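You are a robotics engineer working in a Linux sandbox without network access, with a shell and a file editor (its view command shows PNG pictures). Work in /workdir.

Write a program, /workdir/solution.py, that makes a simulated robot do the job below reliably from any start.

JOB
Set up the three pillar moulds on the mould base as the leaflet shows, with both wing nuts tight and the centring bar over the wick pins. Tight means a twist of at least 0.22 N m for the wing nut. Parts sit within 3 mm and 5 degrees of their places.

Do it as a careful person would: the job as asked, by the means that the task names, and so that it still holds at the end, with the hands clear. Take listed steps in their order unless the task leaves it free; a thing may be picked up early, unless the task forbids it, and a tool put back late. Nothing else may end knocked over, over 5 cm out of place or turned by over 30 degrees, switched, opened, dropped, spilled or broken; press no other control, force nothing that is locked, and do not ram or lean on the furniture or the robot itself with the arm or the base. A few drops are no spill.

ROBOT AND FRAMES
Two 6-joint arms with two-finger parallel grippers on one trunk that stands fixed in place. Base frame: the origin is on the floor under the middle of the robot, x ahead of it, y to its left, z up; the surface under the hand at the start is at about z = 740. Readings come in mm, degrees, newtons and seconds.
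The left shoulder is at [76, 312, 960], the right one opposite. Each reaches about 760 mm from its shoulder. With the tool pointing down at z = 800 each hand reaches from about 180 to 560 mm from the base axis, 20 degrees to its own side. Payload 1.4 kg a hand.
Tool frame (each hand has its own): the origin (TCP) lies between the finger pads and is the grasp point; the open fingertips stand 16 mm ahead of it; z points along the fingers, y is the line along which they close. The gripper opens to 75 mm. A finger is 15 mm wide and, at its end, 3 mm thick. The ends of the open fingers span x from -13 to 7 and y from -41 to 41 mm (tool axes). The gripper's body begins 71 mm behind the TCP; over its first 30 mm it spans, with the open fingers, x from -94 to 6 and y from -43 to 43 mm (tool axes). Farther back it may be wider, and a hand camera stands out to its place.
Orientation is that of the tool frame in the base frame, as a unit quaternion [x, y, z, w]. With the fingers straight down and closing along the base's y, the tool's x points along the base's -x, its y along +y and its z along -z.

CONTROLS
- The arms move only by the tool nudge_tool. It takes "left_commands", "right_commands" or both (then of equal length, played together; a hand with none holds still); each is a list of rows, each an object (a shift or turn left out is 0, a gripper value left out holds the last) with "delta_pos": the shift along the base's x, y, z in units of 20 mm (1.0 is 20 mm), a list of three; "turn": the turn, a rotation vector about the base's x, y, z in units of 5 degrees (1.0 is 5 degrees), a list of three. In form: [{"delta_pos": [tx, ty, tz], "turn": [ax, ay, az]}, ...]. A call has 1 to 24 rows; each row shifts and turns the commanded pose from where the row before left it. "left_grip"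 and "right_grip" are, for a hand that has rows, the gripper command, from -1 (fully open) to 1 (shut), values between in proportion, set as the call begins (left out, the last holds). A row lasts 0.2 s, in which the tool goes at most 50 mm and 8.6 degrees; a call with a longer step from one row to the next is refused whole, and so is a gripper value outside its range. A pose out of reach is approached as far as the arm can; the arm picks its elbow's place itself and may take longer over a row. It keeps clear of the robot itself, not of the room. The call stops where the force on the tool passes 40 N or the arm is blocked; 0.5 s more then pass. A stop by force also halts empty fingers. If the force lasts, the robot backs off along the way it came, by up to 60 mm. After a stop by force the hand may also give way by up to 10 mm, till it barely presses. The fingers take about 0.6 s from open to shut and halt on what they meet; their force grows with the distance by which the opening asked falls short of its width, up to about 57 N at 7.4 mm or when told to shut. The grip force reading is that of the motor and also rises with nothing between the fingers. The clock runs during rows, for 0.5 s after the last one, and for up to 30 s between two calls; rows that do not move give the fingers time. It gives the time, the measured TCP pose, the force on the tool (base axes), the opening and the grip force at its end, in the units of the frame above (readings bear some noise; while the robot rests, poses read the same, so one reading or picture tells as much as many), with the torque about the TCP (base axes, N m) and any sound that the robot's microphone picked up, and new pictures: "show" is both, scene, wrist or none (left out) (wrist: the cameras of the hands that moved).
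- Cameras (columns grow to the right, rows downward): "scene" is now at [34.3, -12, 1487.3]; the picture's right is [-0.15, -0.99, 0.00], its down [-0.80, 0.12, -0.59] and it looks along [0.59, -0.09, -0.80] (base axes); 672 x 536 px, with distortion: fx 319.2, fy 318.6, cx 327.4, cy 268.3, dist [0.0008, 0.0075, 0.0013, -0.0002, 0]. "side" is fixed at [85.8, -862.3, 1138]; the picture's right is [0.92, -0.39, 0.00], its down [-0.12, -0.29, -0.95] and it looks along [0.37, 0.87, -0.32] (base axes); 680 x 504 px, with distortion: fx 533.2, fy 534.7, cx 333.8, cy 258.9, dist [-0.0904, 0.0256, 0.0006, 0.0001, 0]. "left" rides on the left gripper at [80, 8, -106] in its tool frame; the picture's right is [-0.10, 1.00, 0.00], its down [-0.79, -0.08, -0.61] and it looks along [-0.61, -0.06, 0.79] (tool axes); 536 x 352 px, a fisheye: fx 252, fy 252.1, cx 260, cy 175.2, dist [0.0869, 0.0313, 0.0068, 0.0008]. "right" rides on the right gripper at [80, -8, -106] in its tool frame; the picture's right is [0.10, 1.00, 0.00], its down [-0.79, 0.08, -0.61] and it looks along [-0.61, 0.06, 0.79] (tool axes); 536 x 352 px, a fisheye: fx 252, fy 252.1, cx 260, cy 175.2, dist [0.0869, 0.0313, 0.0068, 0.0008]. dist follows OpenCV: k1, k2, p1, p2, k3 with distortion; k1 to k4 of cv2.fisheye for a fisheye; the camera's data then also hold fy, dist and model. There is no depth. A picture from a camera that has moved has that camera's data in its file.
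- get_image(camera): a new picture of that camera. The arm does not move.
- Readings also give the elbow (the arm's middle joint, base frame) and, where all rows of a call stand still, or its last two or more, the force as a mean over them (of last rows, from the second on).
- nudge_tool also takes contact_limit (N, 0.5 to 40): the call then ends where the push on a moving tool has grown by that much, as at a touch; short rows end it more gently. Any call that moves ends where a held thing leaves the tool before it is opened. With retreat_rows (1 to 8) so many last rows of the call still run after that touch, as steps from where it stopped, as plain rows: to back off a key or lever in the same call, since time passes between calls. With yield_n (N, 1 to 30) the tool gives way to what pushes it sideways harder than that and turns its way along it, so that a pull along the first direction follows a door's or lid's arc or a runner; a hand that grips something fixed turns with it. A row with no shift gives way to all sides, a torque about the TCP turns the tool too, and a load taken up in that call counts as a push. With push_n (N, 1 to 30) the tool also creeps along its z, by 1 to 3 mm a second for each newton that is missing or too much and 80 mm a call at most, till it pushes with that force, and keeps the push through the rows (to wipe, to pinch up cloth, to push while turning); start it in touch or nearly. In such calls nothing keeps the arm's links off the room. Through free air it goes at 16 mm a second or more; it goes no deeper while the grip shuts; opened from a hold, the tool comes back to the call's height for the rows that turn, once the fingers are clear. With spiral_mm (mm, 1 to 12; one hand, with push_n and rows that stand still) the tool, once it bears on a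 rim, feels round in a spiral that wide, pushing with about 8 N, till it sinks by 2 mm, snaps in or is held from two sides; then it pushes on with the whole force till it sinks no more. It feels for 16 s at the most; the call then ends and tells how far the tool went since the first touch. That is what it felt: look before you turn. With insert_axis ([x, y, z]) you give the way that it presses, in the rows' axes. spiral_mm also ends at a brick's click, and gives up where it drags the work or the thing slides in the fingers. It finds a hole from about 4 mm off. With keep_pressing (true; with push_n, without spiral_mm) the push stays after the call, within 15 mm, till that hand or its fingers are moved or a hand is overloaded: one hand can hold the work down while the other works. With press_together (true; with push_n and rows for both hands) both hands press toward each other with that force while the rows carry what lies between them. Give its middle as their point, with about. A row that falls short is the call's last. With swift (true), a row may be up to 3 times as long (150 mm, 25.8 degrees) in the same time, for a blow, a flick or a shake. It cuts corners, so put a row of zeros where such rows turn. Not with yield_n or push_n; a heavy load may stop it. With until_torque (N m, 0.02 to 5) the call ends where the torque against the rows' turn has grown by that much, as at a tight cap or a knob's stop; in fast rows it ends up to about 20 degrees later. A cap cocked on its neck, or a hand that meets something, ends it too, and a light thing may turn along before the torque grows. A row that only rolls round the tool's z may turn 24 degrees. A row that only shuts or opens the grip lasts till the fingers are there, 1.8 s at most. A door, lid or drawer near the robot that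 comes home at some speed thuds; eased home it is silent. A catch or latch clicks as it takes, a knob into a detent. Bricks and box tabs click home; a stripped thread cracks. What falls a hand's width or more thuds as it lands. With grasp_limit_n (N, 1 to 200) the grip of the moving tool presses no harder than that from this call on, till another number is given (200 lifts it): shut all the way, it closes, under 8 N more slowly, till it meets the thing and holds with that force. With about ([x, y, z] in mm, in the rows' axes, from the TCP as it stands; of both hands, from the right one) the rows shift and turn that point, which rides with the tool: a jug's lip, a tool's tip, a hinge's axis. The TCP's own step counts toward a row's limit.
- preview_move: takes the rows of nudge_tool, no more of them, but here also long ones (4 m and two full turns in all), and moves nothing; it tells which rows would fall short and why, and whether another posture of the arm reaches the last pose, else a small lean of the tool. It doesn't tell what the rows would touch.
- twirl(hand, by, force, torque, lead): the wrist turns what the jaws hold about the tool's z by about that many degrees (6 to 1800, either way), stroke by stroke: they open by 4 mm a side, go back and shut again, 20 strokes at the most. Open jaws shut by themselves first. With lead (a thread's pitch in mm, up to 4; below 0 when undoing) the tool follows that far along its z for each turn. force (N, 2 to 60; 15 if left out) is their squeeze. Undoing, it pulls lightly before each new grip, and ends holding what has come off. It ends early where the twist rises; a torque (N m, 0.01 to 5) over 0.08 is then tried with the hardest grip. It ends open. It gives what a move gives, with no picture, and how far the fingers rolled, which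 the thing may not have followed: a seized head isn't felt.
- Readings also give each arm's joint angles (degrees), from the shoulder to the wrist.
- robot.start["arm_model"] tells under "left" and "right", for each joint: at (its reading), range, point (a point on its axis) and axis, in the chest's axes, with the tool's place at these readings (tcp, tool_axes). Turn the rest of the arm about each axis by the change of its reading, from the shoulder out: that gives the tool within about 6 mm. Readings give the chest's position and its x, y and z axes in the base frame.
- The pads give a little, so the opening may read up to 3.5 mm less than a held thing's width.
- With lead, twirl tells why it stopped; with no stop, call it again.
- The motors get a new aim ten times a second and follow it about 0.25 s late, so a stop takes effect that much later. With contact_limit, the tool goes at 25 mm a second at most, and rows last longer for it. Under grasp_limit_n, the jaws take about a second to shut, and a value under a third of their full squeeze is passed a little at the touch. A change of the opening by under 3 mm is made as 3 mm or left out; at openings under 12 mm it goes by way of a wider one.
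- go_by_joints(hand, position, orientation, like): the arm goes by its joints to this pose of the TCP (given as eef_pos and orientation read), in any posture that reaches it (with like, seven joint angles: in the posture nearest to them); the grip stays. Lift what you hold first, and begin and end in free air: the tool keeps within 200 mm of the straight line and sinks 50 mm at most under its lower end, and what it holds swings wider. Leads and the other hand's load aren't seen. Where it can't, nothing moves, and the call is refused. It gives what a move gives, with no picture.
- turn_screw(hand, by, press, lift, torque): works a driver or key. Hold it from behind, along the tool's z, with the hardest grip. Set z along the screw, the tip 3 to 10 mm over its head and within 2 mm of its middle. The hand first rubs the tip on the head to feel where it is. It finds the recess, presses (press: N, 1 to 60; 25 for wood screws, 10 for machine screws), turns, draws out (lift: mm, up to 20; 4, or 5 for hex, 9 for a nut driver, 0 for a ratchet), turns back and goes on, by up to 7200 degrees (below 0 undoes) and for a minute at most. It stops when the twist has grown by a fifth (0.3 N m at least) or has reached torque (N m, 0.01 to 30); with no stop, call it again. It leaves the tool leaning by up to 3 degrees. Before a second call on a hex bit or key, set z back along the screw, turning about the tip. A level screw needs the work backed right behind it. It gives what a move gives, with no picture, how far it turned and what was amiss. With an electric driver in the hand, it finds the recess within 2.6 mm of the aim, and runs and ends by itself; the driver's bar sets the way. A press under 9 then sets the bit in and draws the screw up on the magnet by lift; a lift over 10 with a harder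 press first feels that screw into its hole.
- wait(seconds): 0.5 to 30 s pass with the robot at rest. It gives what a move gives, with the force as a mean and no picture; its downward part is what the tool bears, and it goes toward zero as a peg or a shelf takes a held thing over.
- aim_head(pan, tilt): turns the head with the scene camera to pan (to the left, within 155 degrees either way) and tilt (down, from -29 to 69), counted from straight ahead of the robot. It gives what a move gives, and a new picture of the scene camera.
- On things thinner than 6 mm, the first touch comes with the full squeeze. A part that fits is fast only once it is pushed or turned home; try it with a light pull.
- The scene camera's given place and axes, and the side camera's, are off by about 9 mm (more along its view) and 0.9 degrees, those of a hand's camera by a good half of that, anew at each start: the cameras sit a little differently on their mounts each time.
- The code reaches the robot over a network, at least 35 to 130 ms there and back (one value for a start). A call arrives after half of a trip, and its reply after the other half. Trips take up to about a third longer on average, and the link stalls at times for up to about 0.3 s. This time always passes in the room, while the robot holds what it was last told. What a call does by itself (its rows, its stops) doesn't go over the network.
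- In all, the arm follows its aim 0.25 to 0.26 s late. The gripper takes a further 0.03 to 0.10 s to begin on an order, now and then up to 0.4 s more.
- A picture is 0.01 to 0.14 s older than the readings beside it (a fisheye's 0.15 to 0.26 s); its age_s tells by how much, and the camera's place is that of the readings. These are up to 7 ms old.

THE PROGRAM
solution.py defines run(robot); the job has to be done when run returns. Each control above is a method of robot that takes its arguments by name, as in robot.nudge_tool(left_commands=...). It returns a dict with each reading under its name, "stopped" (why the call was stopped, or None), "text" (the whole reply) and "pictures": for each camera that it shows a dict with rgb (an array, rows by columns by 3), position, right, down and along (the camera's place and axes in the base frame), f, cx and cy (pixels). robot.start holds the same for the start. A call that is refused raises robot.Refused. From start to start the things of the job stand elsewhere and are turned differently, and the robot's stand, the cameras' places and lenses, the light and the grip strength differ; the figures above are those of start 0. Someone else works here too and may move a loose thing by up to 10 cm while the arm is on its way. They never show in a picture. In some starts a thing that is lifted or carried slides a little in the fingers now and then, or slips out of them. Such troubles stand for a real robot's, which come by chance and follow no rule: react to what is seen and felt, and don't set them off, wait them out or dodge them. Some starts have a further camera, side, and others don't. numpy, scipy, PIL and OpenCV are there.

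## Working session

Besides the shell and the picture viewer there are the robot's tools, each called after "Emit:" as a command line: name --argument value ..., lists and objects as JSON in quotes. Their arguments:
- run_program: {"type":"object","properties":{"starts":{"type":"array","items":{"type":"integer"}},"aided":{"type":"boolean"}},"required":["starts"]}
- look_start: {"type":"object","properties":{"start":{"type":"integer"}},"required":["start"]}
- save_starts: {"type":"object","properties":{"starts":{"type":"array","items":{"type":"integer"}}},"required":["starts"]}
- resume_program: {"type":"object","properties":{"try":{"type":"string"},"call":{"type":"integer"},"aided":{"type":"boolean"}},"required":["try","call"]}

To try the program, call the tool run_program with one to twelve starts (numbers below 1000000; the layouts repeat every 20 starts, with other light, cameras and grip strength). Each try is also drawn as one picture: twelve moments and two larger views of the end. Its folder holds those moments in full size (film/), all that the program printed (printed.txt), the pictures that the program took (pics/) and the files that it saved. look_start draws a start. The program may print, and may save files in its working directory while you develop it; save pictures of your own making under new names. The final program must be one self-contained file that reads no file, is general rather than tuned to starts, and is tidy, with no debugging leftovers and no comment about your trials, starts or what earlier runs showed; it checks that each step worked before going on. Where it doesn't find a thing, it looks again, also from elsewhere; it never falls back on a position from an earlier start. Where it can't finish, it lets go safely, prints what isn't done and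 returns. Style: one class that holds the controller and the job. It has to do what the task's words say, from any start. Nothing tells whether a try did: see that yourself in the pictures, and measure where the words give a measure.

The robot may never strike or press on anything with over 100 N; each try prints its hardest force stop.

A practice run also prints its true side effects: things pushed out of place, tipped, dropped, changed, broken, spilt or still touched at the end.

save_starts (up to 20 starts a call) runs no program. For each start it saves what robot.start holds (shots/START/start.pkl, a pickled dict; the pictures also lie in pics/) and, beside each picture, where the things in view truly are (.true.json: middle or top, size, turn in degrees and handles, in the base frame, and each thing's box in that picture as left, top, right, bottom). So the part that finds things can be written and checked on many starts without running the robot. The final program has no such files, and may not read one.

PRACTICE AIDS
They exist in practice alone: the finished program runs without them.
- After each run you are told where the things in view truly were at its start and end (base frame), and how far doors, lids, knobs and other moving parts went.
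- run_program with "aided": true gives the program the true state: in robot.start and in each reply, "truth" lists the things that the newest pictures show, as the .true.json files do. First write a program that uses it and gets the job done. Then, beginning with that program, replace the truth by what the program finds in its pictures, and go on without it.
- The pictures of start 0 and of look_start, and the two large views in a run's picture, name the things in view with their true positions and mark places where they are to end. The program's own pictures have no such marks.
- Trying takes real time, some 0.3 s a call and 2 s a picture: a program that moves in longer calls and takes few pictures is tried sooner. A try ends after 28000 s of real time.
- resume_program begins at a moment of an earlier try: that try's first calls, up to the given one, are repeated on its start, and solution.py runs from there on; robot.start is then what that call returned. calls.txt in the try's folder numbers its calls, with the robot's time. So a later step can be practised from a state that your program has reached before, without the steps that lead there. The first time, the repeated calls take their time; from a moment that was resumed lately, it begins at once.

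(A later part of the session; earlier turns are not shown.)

```bash
cd /workdir; cat src/ctl.py
```

```text
from seek import *
#--
# The robot and its job

ERROR_SPREAD = np.array([[5, 5, 12, .8, .8, .8],  # the camera's mount
                         [.7, .7, .7, 2.5, 2, 2.5],  # the joints' zeros
                         [.1, .04, .04, .25, .3, .3],  # their sag
                         [8, 8, 3, .5, .4, .1]])  # the arm's foot
PLAY = np.array([.1, 0, 0, 0, 0, .07])
FRICTION = np.array([.11, .3, .18, .22, .22, .19])  # by how many degrees the joints lag
FINGER = np.array([(6.5, 17.5, -36), (6.5, 7.05, -11), (6.5, 2.2, 16), (6.5, 0, 16), (-7.6, 0, 16), (-20.8, 0, 0),
                   (-34.7, 0, -24)])
BACK = 45.  # how far behind a grasp the hand stops to look
TALL = BOARD + 80  # the top of a loose tube
TIGHT = .42  # N m as the wrist reads it, with room for its friction
ASIDE = np.array([(0, 0), (0, 0), (1.8, 0), (-1.8, 0), (0, 1.4), (0, -1.4), (3.4, 0), (-3.4, 0),
                  (2, 2), (-2, 2), (-2, -2), (2, -2)])  # where a part feels for its place
Setback = RuntimeError


class Moulds:
    """The controller and the job. A step that fails raises a Setback, and is then begun again from a new look."""

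    def __init__(self, robot):
        self.robot, self.now = robot, robot.start
        self.arms = self.left, self.right = [make_arm(robot.start, side) for side in ('left', 'right')]
        for arm, other in self.arms, self.arms[::-1]:
            arm.neighbour = np.array([other.points[0], put(forward(other, other.parked), -45 * X)])[:, :2]
            arm.cast = colour_cast(robot.start['pictures'][arm.side])
            arm.view = make_view(robot.start['pictures'][arm.side], arm.cast)
            arm.given = inv(reading(self.now, arm.side)) @ arm.view.T
            arm.q = np.array(self.now[arm.side + '_joint angles'])[JOINTS]
            arm.play, arm.lead = np.zeros((2, 6))
            arm.opening, arm.held, arm.sights, arm.marks = 75., None, [], []
            set_errors(arm, np.zeros((4, 6)))
        self.chance = np.random.default_rng(0)
        self.errors, self.floor, self.changed = np.zeros(60), TABLE, True
        self.slots = [-69.5, 0, 69.5]
        self.base, self.plate, self.bar = make_base(), make_plate(), make_bar()
        self.boards = [make_board('seal board', ((80, 106), (-95, 95), (9, 31))),
                       make_board('clamp board', *[((x - 3.8, x + 3.8), (-106, 2), (9, 18)) for x in (-60.4, 60.4)])]
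        self.seals = [make_seal(size) for size in SIZES]
        self.pins = [make_pin(size) for size in SIZES]
        self.tubes = [make_tube(size) for size in SIZES]
        self.nuts = [make_nut(x) for x in (-POST, POST)]
        self.parts = [*self.seals, *self.pins, *self.tubes, self.plate, *self.nuts, self.bar]
        self.landmarks = [self.base, *self.boards]
        self.furniture = [make_leaflet(), make_tray()]
        self.shelf = make_thing('shelf', None, [block((-900, -60), (350, 1200), (0, 800))])
        body = [make_thing('trunk', None, [block((-200, 150), (-500, 500), (800, 890))], T=frame())]
        body += [make_thing('shoulder', None, [drum(62, 890, 1010)], T=frame(arm.points[0] * [1, 1, 0]))
                 for arm in self.arms]
        self.things = [*self.landmarks, *self.parts, *self.furniture, self.shelf, *body]

    # Moving

    def call(self, name, **arguments):
        """Use a control and take on its readings; gives why it was stopped, if it was."""
        self.now = getattr(self.robot, name)(**arguments)
        for arm in self.arms:
            q = np.array(self.now[arm.side + '_joint angles'])[JOINTS]
            arm.q, arm.play = q, np.clip(arm.play + arm.q - q, -PLAY, PLAY)
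        return self.now['stopped'] or 'the pose is out of reach' * ('out of reach' in self.now['text'])

    def come_to_rest(self, arm):
        """Wait till the arm has stopped swinging."""
        for _ in range(20):
            before = reading(self.now, arm.side)
            self.call('wait', seconds=.5)
            if norm(gap(reading(self.now, arm.side), before)) < .6:
                break

    def pose(self, arm):
        """Where the tool truly is."""
        return carried(arm, arm.q, arm.play) @ inv(forward(arm, arm.q)) @ reading(self.now, arm.side)

    def steer(self, arm, postures, rest=2, **options):
        """Move the arm's aim through the postures; gives why it was stopped, if it was."""
        aims = [forward(arm, joints(arm, self.pose(arm)) + arm.lead)]
        for q in postures:
            aims += list(between(aims[-1], forward(arm, q), 49, 8.5))
        steps = [gap(B, A) for A, B in zip(aims, aims[1:])] + [np.zeros(6)] * rest
        arm.lead = np.zeros(6)
        for first in range(0, len(steps), 24):
            rows = [{'delta_pos': (d[:3] / 20).tolist(), 'turn': (d[3:] / 5).tolist()} for d in steps[first:first + 24]]
            stopped = self.call('nudge_tool', **{arm.side + '_commands': rows}, **options)
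            if stopped or (first + 24 >= len(steps) and arm.q[2] < 38):
                self.come_to_rest(arm)
            if arm.held:
                self.feel_hold(arm)
            if stopped:
                return stopped
        arm.lead = postures[-1] - joints(arm, self.pose(arm))

    def feel_hold(self, arm):
        """Notice a part that has left the fingers, and may then have dropped into its place, or has turned in them."""
        held, opening = arm.held, self.now[arm.side + '_opening']
        if opening < 1:
            home, arm.held = self.base.T @ held.part.home, None
            held.part.T = home if norm((self.pose(arm) @ held.T - home)[:2, 3]) < 50 else None
            raise Setback('it slipped out of the fingers')
        if opening < held.width - 3:
            held.width = opening
            raise Setback('it has turned in the fingers')

    def follow(self, arm, path, rest=2, touch=False, pace=2.5, **options):
        """Lead the tool through the poses, allowing for the lag that friction gives each joint.

        The elbow turns by pace degrees a row at most. A stretched arm swings, so it goes slower and in a move of its
        own. With touch, the tool may bear on something and keeps its push."""
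        q = joints(arm, np.r_[[self.pose(arm)], path])
        counts = abs(np.diff(q[:, 2])) / np.interp(q[1:, 2], [25, 60], [pace / 2, pace])
        q = np.concatenate([q[:1], *(np.linspace(a, b, int(n) + 2)[1:] for a, b, n in zip(q, q[1:], counts))])
        lags = [np.clip(arm.lead, -FRICTION, FRICTION)]
        for step in np.diff(q, axis=0):
            lags.append(np.clip(lags[-1] + 3 * step, -FRICTION, FRICTION))
        stretched = q[:-1, 2] < (46 if q[:, 2].min() < 36 and np.ptp(q[:, 2]) > 25 else 0)
        for leg in np.split((q + lags - lags[0] + arm.lead)[1:], 1 + np.flatnonzero(np.diff(stretched))):
            stopped = self.steer(arm, leg, rest, **options)
            short = norm((carried(arm, leg[-1]) - self.pose(arm))[:3, 3])
            if stopped and (options or 'force' in stopped or short > 25):
                break
            stopped = None
        if not touch:
            arm.lead = np.clip(arm.lead, -FRICTION, FRICTION)
            if stopped and not options:
                raise Setback(stopped)
        return stopped

    def bear(self, arm, T, point, force, shake=0., drift=0.):
        """Aim at a pose so that the arm pushes there with a force, circling sideways so that nothing jams."""
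        q = joints(arm, T)
        start, end = joints(arm, self.pose(arm)) + arm.lead, q + drift + strain(arm, q, put(T, point), force)
        way = np.array([(start + end) / 2, end])
        if shake:
            radius = np.array([.5, 1, 1, 1, 1, 1, 1, .8, .6, .3, 0])[:, None] * shake
            a = np.radians(np.arange(len(radius)) * 60)
            circle = joints(arm, frames(T[:3, 3] + radius * np.c_[np.cos(a), np.sin(a), 0 * a], T[:3, :3])) - q
            way = np.r_[way[:1], end + circle]
        return self.steer(arm, way, 1)

    def relax(self, arm):
        """Take the load off the arm where it stands."""
        self.bear(arm, self.pose(arm), np.zeros(3), np.zeros(3))

    def line(self, arm, T, step=8., **options):
        return self.follow(arm, between(self.pose(arm), T, step, step / 2), **options)

    def settle(self, arm, T, within=1., tries=4, point=(0, 0, 0)):
        """Go to a pose near by, and make up for the joints' softness till the tool's point is there."""
        for _ in range(tries):
            at = self.pose(arm)
            if norm((put(T, point) - put(at, point)) * [1, 1, .5]) < within and norm(gap(T, at)[3:]) < 1:
                break
            self.line(arm, T)

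    def back_off(self, arm, back=BACK):
        """Draw the hand back along its fingers, less far where the arm would come to its limits."""
        way = self.pose(arm) @ frames(np.outer(np.linspace(-back, -20, 6), Z), np.eye(3))
        self.line(arm, way[np.minimum(room(arm, joints(arm, way)), 0).argmax()], 10)

    def grip(self, arm, opening, force=200):
        """Set the fingers; gives the opening that they reach."""
        arm.opening = float(round(opening))
        order = {arm.side + '_commands': [{}], arm.side + '_grip': 1 - arm.opening / 37.5}
        self.call('nudge_tool', **order, grasp_limit_n=force)
        return self.now[arm.side + '_opening']

    def clearance(self, arm, poses, opening=None, skip=None, touch=False, floor=TABLE):
        """The least distance of the hand, and of what it holds, from the things around, for each pose."""
        balls = hand_balls(arm.opening if opening is None else opening)
        if touch:
            balls = balls - np.outer(np.interp(balls[:, 2], [-15, 5], [0, 4]), [0, 0, 0, 1])
        if arm.held:
            skip = arm.held.part
            edges = put(arm.held.T, np.concatenate([s.edges[::5, :3] for s in skip.shape if s.sign > 0]))
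            balls = np.r_[balls, np.insert(edges[::1 + len(edges) // 150], 3, 1, axis=1)]
        P = np.einsum('nij,mj->nmi', poses[:, :3, :3], balls[:, :3]) + poses[:, None, :3, 3]
        motor = [[*(arm.wrist + (arm.points[4] - arm.wrist) * k), 1] for k in (1, 1.7)]
        P = np.concatenate([P, (links(arm, inverse(arm, poses))[3] @ np.transpose(motor))[:, :3].swapaxes(1, 2)], 1)
        radius = np.r_[balls[:, 3], 40, 40]
        return np.minimum(self.least_gap(P, radius, skip), (P[..., 2] - radius).min(1) - np.maximum(floor, self.floor))

    def headroom(self, arm, poses, opening, skip):
        """The least distance from the tall loose parts of a hand that sinks under each pose as it moves off."""
        balls = hand_balls(opening)
        P = np.einsum('nij,mj->nmi', poses[:, :3, :3], balls[:, :3]) + poses[:, None, :3, 3] - 10 * Z
        tall = [p for p in self.tubes + self.pins
                if p.T is not None and not p.seated and p is not skip and abs(p.T[2, 2]) > .5]
        return np.min([np.full(len(P), 99.), *((distance(p, P) - balls[:, 3]).min(1) for p in tall)], 0)

    def least_gap(self, P, radius, skip):
        """The least distance from the things for each row of balls."""
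        least = (P[..., 2] - TABLE - radius).min(1)
        middle = P.mean(1)
        size = norm(P - middle[:, None], axis=2).max(1)
        for thing in self.things:
            if thing.T is not None and thing is not skip:
                near = distance(thing, middle) < size + np.minimum(least, 60) + np.max(radius)
                if near.any():
                    least[near] = np.minimum(least[near], (distance(thing, P[near]) - radius).min(1))
        return least

    def raised(self, arm, T, rise, least=2.):
        """The posture with the tool that much higher, drawn toward the shoulder as far as its reach needs."""
        inward = unit((arm.points[0] - T[:3, 3]) * [1, 1, 0])
        q = joints(arm, frames(T[:3, 3] + Z * rise + np.outer(np.arange(0, 200, 10), inward), T[:3, :3]))
        fine = np.flatnonzero(room(arm, q) > least)
        return q[fine[0]] if len(fine) else joints(arm, T)

    def travel(self, arm, T, margin=20.):
        """Go to a pose by the lowest way that keeps clear of the things."""
        best, ends = None, [(E, min(2, room(arm, joints(arm, E)) - .1)) for E in (self.pose(arm), T)]
        for height in (0, 830, 870, 910, 950, 990, 1030, 1070):
            tops = [self.raised(arm, E, max(0, height - E[2, 3]), least) for E, least in ends]
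            stations = [joints(arm, self.pose(arm)), *tops, joints(arm, T)]
            q = np.concatenate([np.linspace(a, b, 41) for a, b in zip(stations, stations[1:])])
            path = carried(arm, q)
            effort = np.maximum(norm(np.diff(path[:, :3, 3], axis=0), axis=1) / 38,
                                norm(turn_of(path[1:, :3, :3] @ path[:-1, :3, :3].swapaxes(1, 2)), axis=1) / 7)
            effort = np.r_[0, effort.cumsum()] + 1e-9 * np.arange(len(q))

            def sampled(n):
                return carried(arm, np.transpose([np.interp(np.linspace(0, effort[-1], n), effort, j) for j in q.T]))
            path = sampled(int(effort[-1] * 3) + 3)
            away = path[:, None, :3, 3] - path[[0, -1], :3, 3]
            free = self.clearance(arm, path, floor=np.where(norm(away[..., :2], axis=2).min(1) > 80, TALL - 15, TABLE))
            away = norm(away, axis=2) * .3
            spare = (free - np.minimum(margin, (free[[0, -1]] + away - 1).min(1))).min()
            if best is None or spare > best[0]:
                best = spare, sampled(int(effort[-1]) + 2)[1:]
            if spare >= 0:
                break
        return self.follow(arm, best[1], rest=3, pace=12)

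    def park(self, arm):
        self.travel(arm, carried(arm, arm.parked))

    def make_way(self, arm):
        """Get the other arm out of this one's way."""
        other = self.left if arm is self.right else self.right
        if abs(other.q[1:5] - FOLDED).max() > 10:
            self.park(other)
        return arm

    def nearest(self, point):
        """The arm that is nearest to a point, with the other out of its way."""
        return self.make_way(min(self.arms, key=lambda arm: norm(arm.points[0] - point)))

    def fold(self, arm):
        """Draw the hand in toward its shoulder, so that it swings clear of the furniture at the side."""
        self.follow(arm, carried(arm, np.linspace(arm.q, [arm.q[0], *FOLDED, arm.q[5]], 7)[1:]), rest=0, pace=12)

    # Seeing

    def around(self, thing, T, skip=()):
        """The shapes and poses of the things that may hide a part of this one at T."""
        return [(t.shape, t.T) for t in self.things if t is not thing and t.T is not None and t.shape
                and all(t is not s for s in skip) and distance(t, T[None, :3, 3])[0] < (150 if thing.grasps else 240)]

    def refit(self, thing, views, reach, doubt, slack=.01, mates=(), **tries):
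        """Find a thing near its pose; mates are things that are fixed to it."""
        others, mates = self.around(thing, thing.T, mates), [(t.shape, inv(thing.T) @ t.T) for t in mates]
        T = slide(views, thing.shape, thing.T, reach, others, mates, **tries)
        fits = [fit(views, thing.shape, S, doubt, others, prior=thing.T, slack=slack, mates=mates)
                for S in (T, thing.T)]
        return max(fits, key=lambda f: f.score - .004 * ((gap(f.T, thing.T) / doubt) ** 2).sum())

    def blind(self, arm):
        """The part of the hand's picture that the hand itself may fill."""
        hand = np.zeros(arm.view.size[::-1], np.uint8)
        finger = np.r_[FINGER, [(-70, 0, -40), (6.5, 0, -71), (6.5, 32, -60)]] + Y * self.now[arm.side + '_opening'] / 2
        body = [(x, y, z) for x in (-94, 10) for y in (-75, 0, 75) for z in (-58, -110)]
        for points in (finger, finger * [1, -1, 1], body):
            cv2.fillConvexPoly(hand, cv2.convexHull(lens(arm.view, put(inv(arm.mount), points)).astype(np.int32)), 1)
        return cv2.dilate(hand, np.ones((9, 9)))

    def snap(self, arm):
        """A picture of the hand's camera."""
        self.come_to_rest(arm)
        v = make_view(self.robot.get_image(camera=arm.side)['pictures'][arm.side], arm.cast)
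        v.T = self.pose(arm) @ arm.mount
        if arm.held:
            arm.held.part.T = self.pose(arm) @ arm.held.T
        dark = (v.smooth.max(2) < .55 * v.level) & (np.ptp(v.smooth, axis=2) < .12 * v.level)
        hand = cv2.morphologyEx(self.blind(arm) & dark, cv2.MORPH_OPEN, np.ones((3, 3)))
        v.free = 1 - cv2.dilate(hand, np.ones((7, 7)))
        return v

    def look(self, arm, at, trust=12):
        """A picture of a place; the base or the board next to it shows where the hand is, better than the joints do.

        If they differ by more than trust (mm), it is the landmark that has moved."""
        arm.foot = arm.stand
        v = self.snap(arm)
        mark = min(self.landmarks, key=lambda t: distance(t, at[None])[0])
        riders = [p for p in self.parts if p.T is not None
                  and (p.seated if mark is self.base else distance(mark, p.T[None, :3, 3])[0] < 10)]
        mates = [p for p in riders if p.seated and p.kind in ('seal', 'plate')]

        def shift(found):
            d = gap(found.T, mark.T) * [1, 1, 0, 0, 0, 1]
            return d, norm(d * [1, 1, 0, 0, 0, 3])
        found = self.refit(mark, [v], 9, [2, 2, 2, .4, .4, .4], mates=mates)
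        lost = found.score < .5 and found.seen > 400
        if lost or shift(found)[1] > trust:
            loose = self.refit(mark, [v], 75 if lost else 15, [40, 40, 2, .4, .4, 15], mates=mates,
                               turns=range(-20, 21, 5) if lost else (-3, 0, 3), level=True)
            d, size = shift(loose)
            if size > trust and loose.seen > 400 and loose.score > max(.55, found.score + (.1 if size > 15 else -.02)):
                found, motion = loose, moved(mark.T, d) @ inv(mark.T)
                for thing in mark, *riders:
                    thing.T = motion @ thing.T
                if arm.held and mark is self.base:
                    raise Setback('the base has moved')
        v.placed = found.score > .45
        if v.placed:
            arm.foot = mark.T @ inv(found.T) @ arm.foot
        v.T = self.pose(arm) @ arm.mount
        return v

    def vantages(self, arm, target, ranges, margin):
        """Tool poses that look at a point, the most upright first."""
        azimuth = angle(Z, X, target - arm.points[0])
        side, tilt, roll, stand = spread(range(-75, 76, 25), range(0, 61, 15), range(-135, 136, 45), ranges)
        R = pointing(azimuth + side, tilt, roll)
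        poses = frames(target - R[:, :, 2] * stand[:, None], R)[np.argsort(tilt + abs(roll) + abs(side), kind='stable')]
        poses = poses[(room(arm, joints(arm, poses)) > 6) & (poses[:, :3, :3] @ arm.mount[:3, 3] @ Z > 20)]
        return poses[self.clearance(arm, poses) > margin]

    def outlooks(self, arm, middle, count):
        """High tool poses that together show all the table around a point from several sides."""
        poses = np.concatenate([self.vantages(arm, middle + 90 * d, (230, 290), 40) for d in ring(1, 0, n=4)])
        eyes = poses @ arm.mount
        x, y = spread(*[np.arange(-240, 241, 40)] * 2)
        ground = np.c_[x, y, 0 * x] + middle
        C = np.einsum('nmi,nij->nmj', ground - eyes[:, None, :3, 3], eyes[:, :3, :3])
        worth = sample(np.pad(1 - self.blind(arm)[1:-1, 1:-1], 1), lens(arm.view, C)) * np.minimum(
            350 * (eyes[:, 2, 3:] - TABLE) / (C * C).sum(2), 1)
        need, chosen = np.exp(-(x * x + y * y) / 300 ** 2), []
        for _ in range(count):
            chosen.append((worth @ need).argmax())
            need *= 1 - .6 * worth[chosen[-1]]
            worth *= np.minimum(norm(eyes[:, :3, 3] - eyes[chosen[-1], :3, 3], axis=1, keepdims=True) / 120, 1)
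        return poses[sorted(chosen, key=lambda i: joints(arm, poses[i])[5])]

    def adjust(self, guesses):
        """Fit the arms' errors and the landmarks' places to all sights of them and of the fingers."""
        def misses(x):
            places = x[48:].reshape(3, 4)
            for mark, guess, d in zip(self.landmarks, guesses, places):
                mark.T = moved(guess, np.r_[d[:3], 0, 0, d[3]])
            shared = places.mean(0) * [1, 1, 0, 0]
            out = [shared / 20, ((places - shared) / [10, 10, .3, 4]).ravel()]
            for arm, errors in zip(self.arms, x[:48].reshape(2, 4, 6)):
                set_errors(arm, errors)
                out.append((errors / ERROR_SPREAD).ravel())
                if arm.sights:
                    sights = [(s.q, s.play, s.rest, s.T, s.weight, s.mark.T) for s in arm.sights]
                    q, play, rest, seen, weight, known = map(np.array, zip(*sights))
                    miss = gap(carried(arm, q, play) @ rest @ arm.mount @ seen, known)
                    out.append((weight @ miss[..., None]).ravel())
                for m in arm.marks:
                    out.append(((lens(m.view, put(inv(arm.mount), m.P)) - m.uv) * m.normal).sum(1) * m.weight)
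            return np.concatenate(out)
        self.errors = least_squares(misses, self.errors, loss='soft_l1', f_scale=2, max_nfev=7).x
        return misses(self.errors)

    def sight(self, arm, s, reach):
        """Note where a shot shows its landmark, and which way round the base fits it better."""
        v, shape = s.view, s.mark.shape
        v.T = carried(arm, s.q, s.play) @ s.rest @ arm.mount
        T = slide([v], shape, s.mark.T, reach, turns=(-4, 0, 4))
        depths = [slide([v], shape, frame((T - v.T)[:3, 3] * nearer) @ T, 9, turns=(-2, 0, 2))
                  for nearer in (-.06, -.03, .03)]

        def best(guesses):
            return best_of(fit([v], shape, T, [20] * 3 + [5] * 3, reaches=(6, 5, 3, 2, 2)) for T in guesses)
        found, s.reversed = best([s.mark.T, T, *depths]), 0.
        if s.mark is self.base:
            other = best([found.T @ ROUND[12]])
            other.T, s.reversed = other.T @ ROUND[12], other.score - found.score
            found = other if s.reversed > 0 else found
        if found.score > .5 and found.seen > 500:
            doubt = 4 * np.linalg.inv(found.info) + np.diag([.4, .4, .4, .12, .12, .15]) ** 2
            s.T, s.weight = inv(v.T) @ found.T, np.linalg.cholesky(np.linalg.inv(doubt)).T
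            arm.sights.append(s)

    def mark_fingers(self, arm, v, opening, reach):
        """Where the view shows the edges of the fingers."""
        points = FINGER + Y * (opening / 2 + .5)
        P, along = np.concatenate([
            [np.linspace(a, b, 2 * n + 1)[1::2], np.tile(unit(b - a), (n, 1))]
            for i, n in ((0, 14), (1, 10), (2, 3), (4, 9), (5, 10))
            for a, b in (points[i:i + 2], points[i:i + 2] * [1, -1, 1])], 1)
        uv = lens(v, put(inv(arm.mount), P))
        normal = unit((lens(v, put(inv(arm.mount), P + along / 10)) - uv)[:, ::-1] * [1, -1])
        edges = Bag(uv=uv, normal=normal, line=np.zeros(len(P), bool), channels=np.array([CHANNELS[None]]))
        offset, weight = match(v, edges, reach)
        return Bag(view=v, P=P, uv=uv + normal * offset[:, None], normal=normal, weight=weight * 2 / reach)

    def round_trip(self, arm):
        """Tool poses that look at the base in postures as unlike each other as can be."""
        far = norm(self.base.T[:2, 3] - arm.points[0, :2]) > 600
        poses = self.vantages(arm, self.base.T[:3, 3] + 40 * Z, (130, 170, 220) if far else (100, 130, 170), 40)
        q = joints(arm, poses) * [2, .5, .5, 1, 1.5, .6]
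        chosen = [0]
        while len(chosen) < min(10, len(q)):
            chosen.append(norm(q[:, None] - q[chosen], axis=2).min(1).argmax())
        return poses[[0] + sorted(chosen[1:], key=lambda i: q[i, 5])]

    def calibrate(self):
        """Look at the boards and the base from many postures, and learn how the arms and cameras truly sit."""
        self.floor, guesses = TALL, [mark.T for mark in self.landmarks]
        rigid = [(thing, thing.T) for thing in (*self.furniture, *self.pins) if thing.T is not None]
        for arm, board in zip(self.arms, self.boards):
            shots = []
            for mark in board, self.base:
                for T in self.outlooks(arm, board.T[:3, 3], 5) if mark is board else self.round_trip(arm):
                    self.travel(arm, T, 35)
                    shots.append(Bag(view=self.snap(arm), mark=mark, q=arm.q, play=arm.play,
                                     rest=inv(forward(arm, arm.q)) @ reading(self.now, arm.side)))
                    self.sight(arm, shots[-1], 60 if len(arm.sights) < 2 else 36)
                    self.adjust(guesses)
                    for thing, first in rigid:
                        thing.T = frame(self.errors[48:].reshape(3, 4)[:, :3].mean(0)) @ first
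            arm.sights = []
            for shot in shots:
                self.sight(arm, shot, 12)
            fingers = make_view({**self.robot.start['pictures'][arm.side],
                                 'rgb': np.percentile([s.view.rgb for s in shots], 75, axis=0).astype(np.uint8)})
            for reach in (10, 6, 4, 2, 2):
                arm.marks = [self.mark_fingers(arm, fingers, 75, reach)]
                self.adjust(guesses)
            for shot in shots:
                del shot.view
            self.park(arm)
            if len(arm.sights) < 7:
                raise Setback(f'the {arm.side} camera does not make out the base and its board')
        if sum(s.reversed for arm in self.arms for s in arm.sights) > 0:
            self.base.T = self.base.T @ ROUND[12]
        self.slots.sort(reverse=bool(self.base.T[1, 0] > 0))
```

```bash
cd /workdir; cat src/find.py; cat src/seek.py; cat mk.py; cat ed.py
```

```text
from ctl import *
#--
    # Finding

    def level_under(self, P):
        """The height of the table, board, base or seated plate under the points."""
        z = np.full(len(P), TABLE)
        for mark in self.landmarks + [self.plate] * bool(self.plate.seated):
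            if mark.T is not None:
                Q = put(inv(mark.T), P)
                for b in mark.blocks[mark.blocks[:, 6] == 0]:
                    z[(abs(Q[:, :2] - b[:2]) < b[3:5]).all(1)] = (mark.T[2, 3] if mark.grasps else TABLE) + b[2] + b[5]
        return z

    def laid(self, part, T):
        """The nearest pose in which the part rests flat, and whether it then lies wholly on one level."""
        if part.kind == 'pin' and abs(T[2, 2]) > .8:
            return frame([*T[:2, 3], BOARD + 2], T[:3, :3]), True
        if part.kind == 'tube' and T[2, 2] < -.7:
            T = T @ part.same[-1]
        lean = min(part.leans, key=lambda a: abs(np.degrees(np.arccos(T[2, 2])) - a))
        way = np.cross(Z, T[:3, 2]) if lean else T[:3, 0]
        if lean and part.kind == 'nut':
            way = T[:3, 0] * np.sign(T[:3, 0] @ way)
        flat = frame(R=spin(Z, angle(Z, X, way))) @ resting(part, turn(X * lean))
        flat = frame((middle_of(part, T) - middle_of(part, flat)) * [1, 1, 0]) @ flat
        levels = self.level_under(put(flat, np.concatenate([s.edges[:, :3] for s in part.shape])))
        return frame(Z * levels.max()) @ flat, np.ptp(levels) < 1

    def tumble(self, part, middle, views):
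        """Find how a nut lies, by trying all ways against the spans of its silhouettes."""
        ways, sightings = unit(ring(1, 0, n=16))[:, :2].T, []
        for v in views:
            brass = v.channels[..., 4] > 120 * BRASSY
            _, labels, _, centres = cv2.connectedComponentsWithStats(brass.astype(np.uint8))
            scale = v.f[0] / norm(v.T[:3, 3] - middle)
            near = norm(centres - pixel(v, middle), axis=1) < 20 * scale
            uv = np.argwhere(np.isin(labels, 1 + np.flatnonzero(near[1:])))[:, ::-1]
            if len(uv) > 60 * scale ** 2:
                sightings.append((v, (uv @ ways).max(0) + .5))
        if len(sightings) < 2:
            return Bag(T=frame(middle), score=0., seen=0.)
        across = [np.eye(3) - np.outer(*[ray(v, ways @ span / 8)] * 2) for v, span in sightings]
        middle = np.linalg.solve(sum(across) + np.eye(3) / 1e3,
                                 sum(a @ v.T[:3, 3] for a, (v, _) in zip(across, sightings)) + middle / 1e3)
        R = Rotation.random(4000, random_state=1).as_matrix()
        points = np.concatenate([s.points[::1 + len(s.points) // 20] for s in part.shape])
        centre = points[(points @ R[:, 0].T).argmax(0)].mean(0)
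        points = (points - centre) @ R.swapaxes(1, 2) + middle
        misses = [(pixel(v, points) @ ways).max(1) - span for v, span in sightings]
        cost = sum(((m - m @ ways.T @ ways / 8) ** 2).mean(1) for m in misses)
        guesses = [frame(middle, R[i]) @ frame(-centre) for i in np.argsort(cost)[:8]]
        return best_of(fit(views, part.shape, T, [3] * 3 + [15] * 3, (), (4, 3, 3, 2, 2), slack=.5) for T in guesses)

    def candidate(self, thing, T, views):
        """Fit a thing whose footprint has been seen at T."""
        if thing.kind == 'nut':
            return self.tumble(thing, T[:3, 3] + (BOARD + 4) * Z, views)
        T = frame(TABLE * Z) @ T
        if not thing.grasps:
            f = fit(views, thing.shape, slide(views, thing.shape, T, 12), [20, 20, 10, 1, 1, 4], (), (6, 5, 3, 2, 2), T)
            f.T = frame(at_height(views[0], pixel(views[0], f.T[:3, 3]), TABLE), heading(f.T))
            return f
        T[2, 3] += self.level_under(middle_of(thing, T)[None])[0] - TABLE + 9 * (thing.kind == 'plate')
        others = self.around(thing, T)
        guesses = [slide(views, thing.shape, S, 12, others, turns=(-8, 0, 8), level=True)
                   for S in ([T, T @ ROUND[12]] if thing.kind == 'plate' else [T])]
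        return best_of(fit(views, thing.shape, S, [4, 4, 4, 6, 6, 6], others, (4, 3, 3, 2, 2), slack=.7)
                       for S in guesses)

    def search(self, things, views, zone):
        """Find things of one kind in a zone of the table, by their footprints first and then by their edges."""
        found, first = [], things[0]
        for known in self.things:
            may_bear = known is self.base and first.kind in ('seal', 'nut', 'plate')
            if known.T is not None and first.grasps and not may_bear:
                zone = zone & (distance(known, np.insert(GROUND, 2, BOARD + 10, axis=2)) > 0)
        for k, (_, height, tint, _) in enumerate(first.looks):
            field = chart(views, TABLE + 4 + height, tint)
            for thing in things[:1] if first.kind in ('nut', 'pin') else things:
                lean, _, _, yaws = thing.looks[k]
                rest = resting(thing, turn(X * lean)) if thing.footprint is None else frame()
                footprint = put(rest, corners(thing))[:, :2] if thing.footprint is None else np.array(thing.footprint)
                for likeness, T in matches(field, footprint, yaws, zone, len(things) + 5):
                    f = self.candidate(thing, T @ rest, views)
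                    f.worth = f.score * min(1, f.seen / 60) + .15 * min(likeness, 1.4)
                    found += [(f, t) for t in things if t.name == thing.name or t.kind == 'pin']
        for f, thing in sorted(found, key=lambda pair: -pair[0].worth):
            middle = middle_of(thing, f.T)[None]
            taken = any(t.T is not None and distance(t, middle)[0] < (0 if t.kind == 'board' else 4)
                        for t in self.things if t.kind != 'board' or t.kind != thing.kind)
            phantom = any(norm(f.T[:3, 3] - p) < 12 for p in thing.phantoms)
            if thing.T is None and f.worth > thing.sure and not taken and not phantom:
                thing.T = f.T

    def find_bench(self):
        """Find the base, the boards and what stands behind them with the head's camera."""
        x, y = np.moveaxis(GROUND, 2, 0)
        for pan, tilt in (-8, 58), (-25, 52), (12, 52), (-8, 45):
            self.call('aim_head', pan=pan, tilt=tilt)
            picture = self.now['pictures']['scene']
            views = [make_view(picture, colour_cast(picture))]
            if self.base.T is None:
                self.search([self.base], views, x < 700)
            if self.base.T is not None:
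                ahead, left = self.base.T[:2, 3]
                zones = y > left + 100, y < left - 100, x > ahead + 90, x > ahead + 90
                for thing, zone in zip(self.boards + self.furniture, zones):
                    if thing.T is None:
                        self.search([thing], views, zone)
            if all(t.T is not None for t in self.landmarks + self.furniture):
                break
        if any(t.T is None for t in self.landmarks):
            raise Setback('the base and the boards are not all in sight')
        self.shelf.T = frame(self.boards[0].T[:3, 3])
        self.rack_pins()

    def rack_pins(self):
        """Expect the loose pins in the rack on the seal board."""
        for pin, y in zip(self.pins, self.slots):
            if not pin.seated:
                pin.T = self.boards[0].T @ frame([91.5, y, 11])

    def miss_moved(self, views, skip=None):
        """Forget the loose parts that the views should show and do not."""
        for part in self.parts:
            if part.T is not None and not part.seated and part is not skip:
                others = self.around(part, part.T)
                found = fit(views, part.shape, part.T, [4, 4, 3, 8, 8, 8], others, (6, 4, 3, 2, 2), slack=1)
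                if found.seen > 200 and found.score < .25:
                    part.T, self.changed = None, True

    def survey(self, afresh):
        """Look over the table from above and find the loose parts; afresh, from new sides and trusting nothing."""
        self.floor, views = TALL, []
        middles = [mark.T[:3, 3] + afresh * self.chance.uniform(-70, 70, 3) * [1, 1, 0]
                   for mark in self.boards + [self.base] * afresh]
        for part in self.parts:
            if afresh and not part.seated:
                part.T = None
        self.rack_pins()
        for middle in middles:
            arm = self.nearest(middle)
            for i, T in enumerate(self.outlooks(arm, middle, 5)):
                self.travel(arm, T, 35)
                views.append(self.look(arm, middle, 12 if i else 6))
        leaflet = self.furniture[0]
        if leaflet.T is not None:
            T = slide(views, leaflet.shape, leaflet.T, 24, turns=(-4, -2, 0, 2, 4), level=True)
            found = fit(views, leaflet.shape, T, [9, 9, .3, .2, .2, 3], reaches=(6, 4, 3, 2), slack=2)
            leaflet.T = found.T if found.score > .5 else leaflet.T
        self.miss_moved(views)
        zone = np.min([norm(GROUND - middle[:2], axis=2) for middle in middles], 0) < 350
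        for kind in ('plate', 'seal', 'nut', 'tube', 'bar', 'pin'):
            lost = [p for p in self.parts if p.kind == kind and p.T is None]
            if lost:
                self.search(lost, views, zone)
        self.floor, self.changed = TABLE, False

    def locate(self, part):
        """Make sure that the part's place is known, and that of the others after a change."""
        for again in range(4):
            if part.T is None or self.changed:
                self.survey(again > 0)
            if part.T is None:
                part.phantoms = []
        if part.T is None:
            raise LookupError(f'the {part.name} is nowhere to be seen')

    def two_views(self, middle, skip=None):
        """Close views of a point from two sides."""
        arm = self.nearest(middle)
        poses = self.vantages(arm, middle, (80, 110, 140), 20)
        if not len(poses):
            raise Setback('it lies out of reach')
        eyes = (poses @ arm.mount)[:, :3, 3]
        sights = unit(eyes - middle)
        lines, n = np.linspace(eyes, middle + 0 * eyes, 30, axis=1)[:, :-3], len(poses)
        cost = np.interp(self.least_gap(lines, 0, skip), [0, 20], [2, 0])
        cost += np.arange(n) / n + norm(eyes - middle, axis=1) / 200 + self.chance.uniform(0, .2, n)
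        views = []
        for i in cost.argmin(), (cost + 5 * np.maximum(sights @ sights[cost.argmin()], .6)).argmin():
            self.travel(arm, poses[i])
            views.append(self.look(arm, middle, 12 if views else 5))
        return views

    def slid(self, part, views, found):
        """The better fit, if there is one, of a long part that has been slid along itself, which few edges show."""
        length = max((found.T[:3, :3] * np.ptp(corners(part), axis=0)).T * [1, 1, 0], key=norm)
        if norm(length) < 70:
            return found
        others = self.around(part, found.T)
        rival = max((fit(views, part.shape, frame(s * unit(length)) @ found.T, [3] * 6, others, (5, 3, 2), slack=.5)
                     for s in range(-104, 105, 6) if abs(s) > 7), key=lambda f: (f.score - .4) * f.seen)
        better = (rival.score - .4) * rival.seen > max(found.score - .3, .1) * found.seen
        return rival if better and norm((rival.T - found.T)[:3, 3]) > 12 else found

    def inspect(self, part):
        """Look at a loose part from two sides and find how it lies."""
        views = self.two_views(middle_of(part, part.T), part)
        first, middle = part.T, middle_of(part, part.T)
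        fits = [self.tumble(part, middle, views)] if part.kind == 'nut' else []
        for part.T in self.laid(part, first)[0], first:
            fits.append(self.refit(part, views, 12, [6, 6, 3, 8, 8, 8], .5))
        if max(f.score for f in fits) < .5:
            part.T = slide(views, part.shape, first, 45, self.around(part, first), turns=range(-15, 16, 5), level=True)
            fits.append(self.refit(part, views, 6, [6, 6, 3, 8, 8, 8], .5))
        found = self.slid(part, views, best_of(fits))
        T, even = self.laid(part, found.T)
        flat = fit(views, part.shape, T, [4, 4, .5, .4, .4, 6], self.around(part, T), (5, 4, 3, 2, 2), slack=.7)
        part.T = flat.T if flat.score > found.score - (.15 if even else .02) else found.T
        self.miss_moved(views, part)
        if max(flat.score, found.score) < .35:
            part.T, part.phantoms = None, [*part.phantoms, first[:3, 3]]
        if part.T is None or self.changed:
            raise Setback('things are not where they were')
from shapes import *
#--
# Charts of the table

CELL = 2.
GROUND = np.dstack(np.meshgrid(np.arange(150, 900, CELL), np.arange(-820, 640, CELL)))


def colour_cast(pic):
    """The camera's colour cast, judged by the table top, which is the greenest wide thing in sight."""
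    v = make_view(pic)
    uv = pixel(v, np.insert(GROUND[::5, ::5].reshape(-1, 2), 2, TABLE, axis=1))
    colours = sample(cv2.blur(v.rgb.astype(np.float32), (5, 5)), uv[((uv > 3) & (uv < v.size - 4)).all(1)])
    colours = colours[(colours.max(1) > 70) & (colours.max(1) < 245)]
    colours /= colours.sum(1, keepdims=True)
    order = np.argsort(colours[:, 1] - colours[:, 0])
    return np.median(colours[order[len(order) * 7 // 10:]], 0) / [.322, .347, .331]


def chart(views, z, tint):
    """The views laid on the level z and merged into one map of a tint and of the edges' direction."""
    P = np.insert(GROUND, 2, z, axis=2)
    total, weights = 0, .05
    for v in views:
        uv = pixel(v, P)
        sight = v.T[:3, 3] - P
        sharpness = np.clip(400 * sight[..., 2] / (sight * sight).sum(2), 0, 1) ** 2
        weight = (sample(np.pad(v.free[2:-2, 2:-2], 2), uv) * sharpness)[..., None]
        shown = np.dstack([sample(tint_map(v, tint).clip(0, 1), uv), grain(sample(v.channels[..., :3], uv))])
        total, weights = total + shown * weight, weights + weight
    field = (total / weights).astype(np.float32)
    if tint in ('red', 'gold'):
        field[..., 1:] *= np.minimum(2 * cv2.dilate(field[..., 0], np.ones((9, 9))), 1)[..., None]
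    return field


def matches(field, footprint, yaws, zone, count):
    """The places in a zone, with their turns, at which a footprint fits a chart best."""
    half = int(norm(footprint, axis=1).max() / CELL) + 8
    best, turns = np.zeros((2,) + zone.shape)
    for yaw in yaws:
        mask = np.zeros((2 * half + 1,) * 2, np.uint8)
        points = (footprint @ spin(Z, yaw)[:2, :2].T / CELL + half) * 16
        cv2.fillConvexPoly(mask, cv2.convexHull(points.astype(np.int32)), 255, cv2.LINE_AA, 4)
        band = cv2.dilate(mask, cv2.getStructuringElement(cv2.MORPH_ELLIPSE, (13, 13))) - mask
        edges = grain(cv2.GaussianBlur(mask / 4., (0, 0), .8))
        kernel = np.dstack([mask / mask.sum() - .7 * band / band.sum(), edges * 2 / norm(edges, axis=2).sum()])
        score = sum(cv2.filter2D(field[..., i], -1, kernel[..., i], borderType=cv2.BORDER_CONSTANT) for i in range(3))
        best, turns = np.maximum(score, best), np.where(score > best, yaw, turns)
    peaks = np.argwhere(zone & (best > .25) & (best == cv2.dilate(best, np.ones((11, 11)))))
    peaks = peaks[np.argsort(-best[tuple(peaks.T)])[:count]]
    return [(best[i, j], frame([*GROUND[i, j], 0], spin(Z, turns[i, j]))) for i, j in peaks]
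# mk.py [script.py [run call]]
import sys,base64
def body(f):
    t=open(f).read(); return (t.split('#--\n',1)[1] if '#--\n' in t else t).strip('\n')
main='\n\n\n'.join(body('src/'+f+'.py') for f in ('vis','kin','shapes','seek','ctl'))+'\n\n'+body('src/find.py')+'\n\n'+body('src/job.py')+'\n'
open('core.py','w').write(main)
if len(sys.argv)>1:
    st='STATES = {}'
    if len(sys.argv)>2:
        b=lambda f:base64.b64encode(open(f'runs/{sys.argv[2]}/{f}.pkl','rb').read()).decode()
        st=f"STATES = dict(state='{b('state'+sys.argv[3])}', start='{b('start')}')"
    main+='\n\n'+st+'\n'+body('devtail.py')+'\n'+body(sys.argv[1])+'\n'
open('solution.py','w').write(main)
def edit(f,*pairs):
    s=open(f).read()
    for a,b in pairs:
        assert s.count(a)==1,(s.count(a),a)
        s=s.replace(a,b,1)
    open(f,'w').write(s)
def cut(f,a,b,new):
    s=open(f).read(); i=s.index(a); j=len(s) if b is None else s.index(b,i); open(f,'w').write(s[:i]+new+s[j:])
```

```bash
cd /workdir; ls runs | tail -30; ls runs/048_start214 | head -40; grep -n "MARK" runs/048_start214/log.txt | tail; tail -70 runs/048_start214/log.txt | cut -c1-220
```

```text
045_start17
045_start18
045_start2
045_start4
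045_start6
045_start8
046_start103
046_start105
046_start107
046_start109
046_start110
046_start111
046_start112
046_start13
046_start16
046_start17
046_start2
046_start6
047_start200
047_start201
047_start203
047_start204
047_start208
047_start209
047_start214
047_start215
047_start218
047_start219
048_start214
048_start218
calls.pkl
calls.txt
film
film.png
fits.pkl
log.txt
picnums.pkl
pics
printed.txt
snaps.pkl
solution.py
start.pkl
state1105.pkl
state1357.pkl
state180.pkl
state223.pkl
state267.pkl
state317.pkl
state372.pkl
state426.pkl
state474.pkl
state554.pkl
state601.pkl
state642.pkl
state717.pkl
state793.pkl
state948.pkl
state98.pkl
832:== MARK small wick pin call 426 t 708.3
925:== MARK large tube call 474 t 780.1
1146:== MARK medium tube call 554 t 904.8
1236:== MARK small tube call 601 t 970.7
1381:== MARK clamp plate call 642 t 1031.0
1526:== MARK wing nut call 717 t 1147.7
1670:== MARK wing nut call 793 t 1262.5
1870:== MARK wing nut call 948 t 1555.8
2072:== MARK wing nut call 1105 t 1854.6
2688:== MARK centring bar call 1357 t 2222.2
   fit#1574 clamp plate pic[1325, 1328] score 0.75 seen 2001 d [-1.3  0.1  1.1  0.3  0.2  0.2]
   fit#1575 tip pic[1325, 1328] score 0.68 seen 57 d [ 0.1 -0.2  0.1 -0.9  0.2 -0. ]
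   fit#1576 tip pic[1325, 1328] score 0.61 seen 141 d [-0.2 -0.3  0.1  1.  -1.1 -0. ]
   fit#1577 tip pic[1325, 1328] score 0.49 seen 180 d [0.6 0.1 0.8 0.1 0.7 0. ]
>> TIPS [2.3 7.8 0.1] [-0.2 -4.5  0.1] [ 0.9 -0.4  0.8] true mid [([60.3, 3.6], 4), ([0.1, -2.2], 2), ([-60.0, -0.0], 0)]
1329 2180.5 nudge l n19  [373.7 -81.  909.6] F[-1.2  2.6 -1. ] o14.8 
>>   bar [ 0.3  2.7  0.2  0.3 -0.  -0.1] [-1.2, 2.6, -1.0] (array([ -0.2,  10.3, 157. ]), 179.0, 5)
1330 2182.3 nudge l n6  [374.  -83.3 902. ] F[ 0.  -0.2  0.6] o14.8 
>>   bar [ 0.8  0.4  2.5  0.1 -0.2 -0.1] [0.0, -0.2, 0.6] (array([  2.2,   8.2, 150. ]), 179.0, 5)
1331 2183.5 nudge l n3  [372.8 -83.8 896.6] F[-0.4  0.2 -0.2] o14.8 
>>   bar [-0.5 -0.  -2.9 -0.2  0.3  0.3] [-0.4, 0.2, -0.2] (array([  0.5,   7.2, 144. ]), 180.0, 5)
1332 2184.6 nudge l n3  [373.1 -83.4 894.4] F[ 0.4 -0.6  0.6] o14.8 
>>   bar [-0.2  0.3 -0.1 -0.   0.2  0.2] [0.4, -0.6, 0.6] (array([  0.5,   7.2, 142. ]), 179.0, 5)
1333 2186.6 nudge l n7  [363.2 -91.6 893. ] F[-1.4  1.2 -1.2] o14.8 
>>   bar [-1.7  1.  -1.6  0.1  0.  -0.3] [-1.4, 1.2, -1.2] (array([ -3.3,  -4.2, 140. ]), 179.0, 5)
1334 2187.8 nudge l n3  [365.5 -92.7 893.8] F[-0.4  1.   0.1] o14.8 
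>>   bar [ 0.1 -0.5 -0.5  0.1 -0.2  0. ] [-0.4, 1.0, 0.1] (array([ -1.5,  -5.5, 141. ]), 179.0, 5)
1335 2189.1 nudge l n4  [366.6 -92.7 888.3] F[ 0.6 -0.8  0.9] o14.8 
>>   bar [ 0.4 -1.  -1.  -0.2  0.  -0.1] [0.6, -0.8, 0.9] (array([ -0.1,  -5.8, 136. ]), 179.0, 5)
1336 2190.5 nudge l n4  [368.4 -89.  887.2] F[ 1.2 -2.5  0.2] o14.8 
>>   bar [-0.8 -0.5 -2.2  0.2  0.2 -0.3] [1.2, -2.5, 0.2] (array([ -1.2,  -1.9, 134. ]), 179.0, 5)
1337 2191.7 nudge l n3  [368.  -87.3 888.8] F[ 0.3 -2.1  0.2] o14.8 
>>   bar [-1.1  1.3 -0.4  0.1  0.2 -0.1] [0.3, -2.1, 0.2] (array([ -2.2,  -0.1, 136. ]), 179.0, 5)
1338 2193.1 nudge l n4  [368.2 -87.9 885.2] F[-0.7  0.  -0.8] o14.8 
>>   bar [ 0.   1.5  1.2  0.1 -0.2  0.2] [-0.7, 0.0, -0.8] (array([ -1.4,   0.4, 133. ]), 180.0, 5)
1339 2194.8 nudge l n6  [368.6 -88.3 877.9] F[ 1.7 -2.3  0.1] o14.8 
>>   bar [ 1.4  1.2 -2.1  0.3  0.2 -0.1] [1.7, -2.3, 0.1] (array([ -0.5,   0.9, 126. ]), 179.0, 3)
1340 2196.6 nudge l n6  [367.2 -89.7 874.8] F[ 0.6 -1.  -0.2] o14.8 
>>   bar [ 0.6 -0.5 -0.7  0.2  0.  -0.2] [0.6, -1.0, -0.2] (array([  0.,   0., 125.]), 179.0, 1)
1341 2197.8 nudge l n3  [365.3 -88.5 867.5] F[ 2.  -1.9 -1. ] o14.8 
>> hover [-0.5  0.1  2.8  0.1 -0.3 -0. ] [2.0, -1.9, -1.0]
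1342 2199.2 nudge l n4  [366.5 -88.2 864.5] F[ 1.1 -1.1  2.1] o14.8 
>>   bar [-0.7 -0.8  0.6 -0.4 -0.3  0. ] [1.1, -1.1, 2.1] (array([ -1.7,  -1. , 116. ]), 179.0, 1)
1343 2200.5 nudge l n4  [367.3 -88.1 863.9] F[-1.5  1.   0. ] o14.8 
>>   bar [ 0.  -0.7  2.7 -0.3  0.1  0. ] [-1.5, 1.0, 0.0] (array([ -1.7,  -1. , 115. ]), 179.0, 0)
1344 2201.9 nudge l n4  [367.2 -88.4 863.7] F[ 1.5 -2.3  4.8] o14.8 
>>   bar [-0.1 -1.2  3.4 -0.5  0.  -0.2] [1.5, -2.3, 4.8] (array([ -1.7,  -1. , 115. ]), 179.0, 0)
>> lower [-0.1 -1.2 -1.  -0.5  0.  -0.2] [1.5, -2.3, 4.8]
1345 2203.1 nudge l n3  [367.1 -88.5 864.2] F[ 1.4 -2.2  0.5] o14.8 
1346 2204.1 wait r n0 {'seconds': 0.5} [ 115.2 -397.1  990.4] F[1.6 0.2 0.2] o25.8 
   fit#1578 centring bar pic[1347] score 0.73 seen 341 d [-0.2 -0.1 -0.5  0.6  0.1 -0.2]
   fit#1579 centring bar pic[1347] score 0.72 seen 328 d [-0.2 -0.  -0.5  0.5  0.  -0.1]
   fit#1580 centring bar pic[1347] score 0.45 seen 313 d [ 2.2 -0.  -1.6  0.2 -0.8 -0.1]
>> HOLD [-0.2 -0.1 -0.5  0.6  0.1 -0.2] ([399.0, -114.0, 854.0], -30, 0) ([393.0, -113.0, 855.0], 149.0, 0)
>> SLIP True [-1.  -0.8 -0.2 -0.3  0.3 -0.2] [0.8, -1.0, 0.1]
>>   is (array([ -1.7,  -1. , 115. ]), 179.0, 0)
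1348 2205.2 nudge l n1 {'left_grip': 0.30666666666666664, 'grasp_limit_n': 200} [366.  -88.3 864.1] F[ 2.7 -2.7  0.2] o25.8 
1349 2207.2 nudge l n7  [348.1 -77.2 904.6] F[ 1.  -0.7 -1. ] o25.8 
1350 2211.0 nudge l n16  [173.8 299.1 993.5] F[ 0.5 -1.1  1.3] o25.8 
1351 2214.7 nudge r n15  [ 326.4 -114.2  967.2] F[ 0.3 -0.3 -0.3] o25.8 
1352 2215.7 wait r n0 {'seconds': 0.5} [ 326.4 -114.2  967.2] F[-0.1  0.   0.2] o25.8 
   fit#1581 base pic[1353] score 0.71 seen 1162 d [-0.1 -0.8 -1.  -0.3 -0.1 -0.3]
   fit#1582 base pic[1353] score 0.70 seen 1162 d [-0.  -0.8 -1.1 -0.3 -0.1 -0.3]
1354 2219.6 nudge r n15  [ 383.1 -177.3  966.2] F[-1.1  0.9 -0.4] o25.8 
1355 2220.6 wait r n0 {'seconds': 0.5} [ 383.1 -177.4  966.2] F[-1.4  0.7 -0.7] o25.8 
   fit#1583 base pic[1356] score 0.80 seen 1550 d [-0.9  0.3 -0.2 -0.1  0.  -0.3]
   fit#1584 base pic[1356] score 0.80 seen 1550 d [-0.9  0.3 -0.2 -0.1  0.  -0.3]
   fit#1585 clamp plate pic[1353] score 0.71 seen 795 d [-0.3  0.2 -0.2  0.   0.2  0. ]
   fit#1586 clamp plate pic[1353] score 0.72 seen 795 d [-0.3  0.2 -0.2  0.   0.2  0. ]
   fit#1587 clamp plate pic[1356] score 0.86 seen 925 d [-0.1  0.4 -0.3 -0.   0.1  0. ]
   fit#1588 clamp plate pic[1356] score 0.86 seen 925 d [-0.   0.4 -0.3 -0.   0.1  0. ]
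   fit#1589 centring bar pic[1353, 1356] score 0.88 seen 1063 d [-0.7 -0.7  0.3  1.5 -0.8 -0.4]
   fit#1590 centring bar pic[1353, 1356] score 0.88 seen 1063 d [-0.7 -0.7  0.3  1.5 -0.8 -0.4]
   fit#1591 centring bar pic[1353, 1356] score 0.86 seen 1061 d [-0.7 -0.9  0.1  0.1 -0.1 -0.4]
   fit#1592 centring bar pic[1353, 1356] score 0.86 seen 1061 d [-0.7 -0.9  0.1  0.1 -0.1 -0.4]
>> SEAT bar True [-0.2 -1.1  0.1  0.2  0.  -0.4] (array([ -1.7,  -1. , 115. ]), 179.0, 0)
1357 2222.2 wait r n0 {'seconds': 0.5} [ 383.2 -177.4  966.2] F[-1.4 -0.1 -0.4] o25.8 
== MARK centring bar call 1357 t 2222.2
1358 2223.6 nudge l n4  [172.5 301.1 988.8] F[ 0.   0.2 -0.2] o25.8 
1359 2229.0 nudge r n24  [ 117.1 -399.4  989.3] F[ 0.2 -0.8  0.8] o25.8 
```

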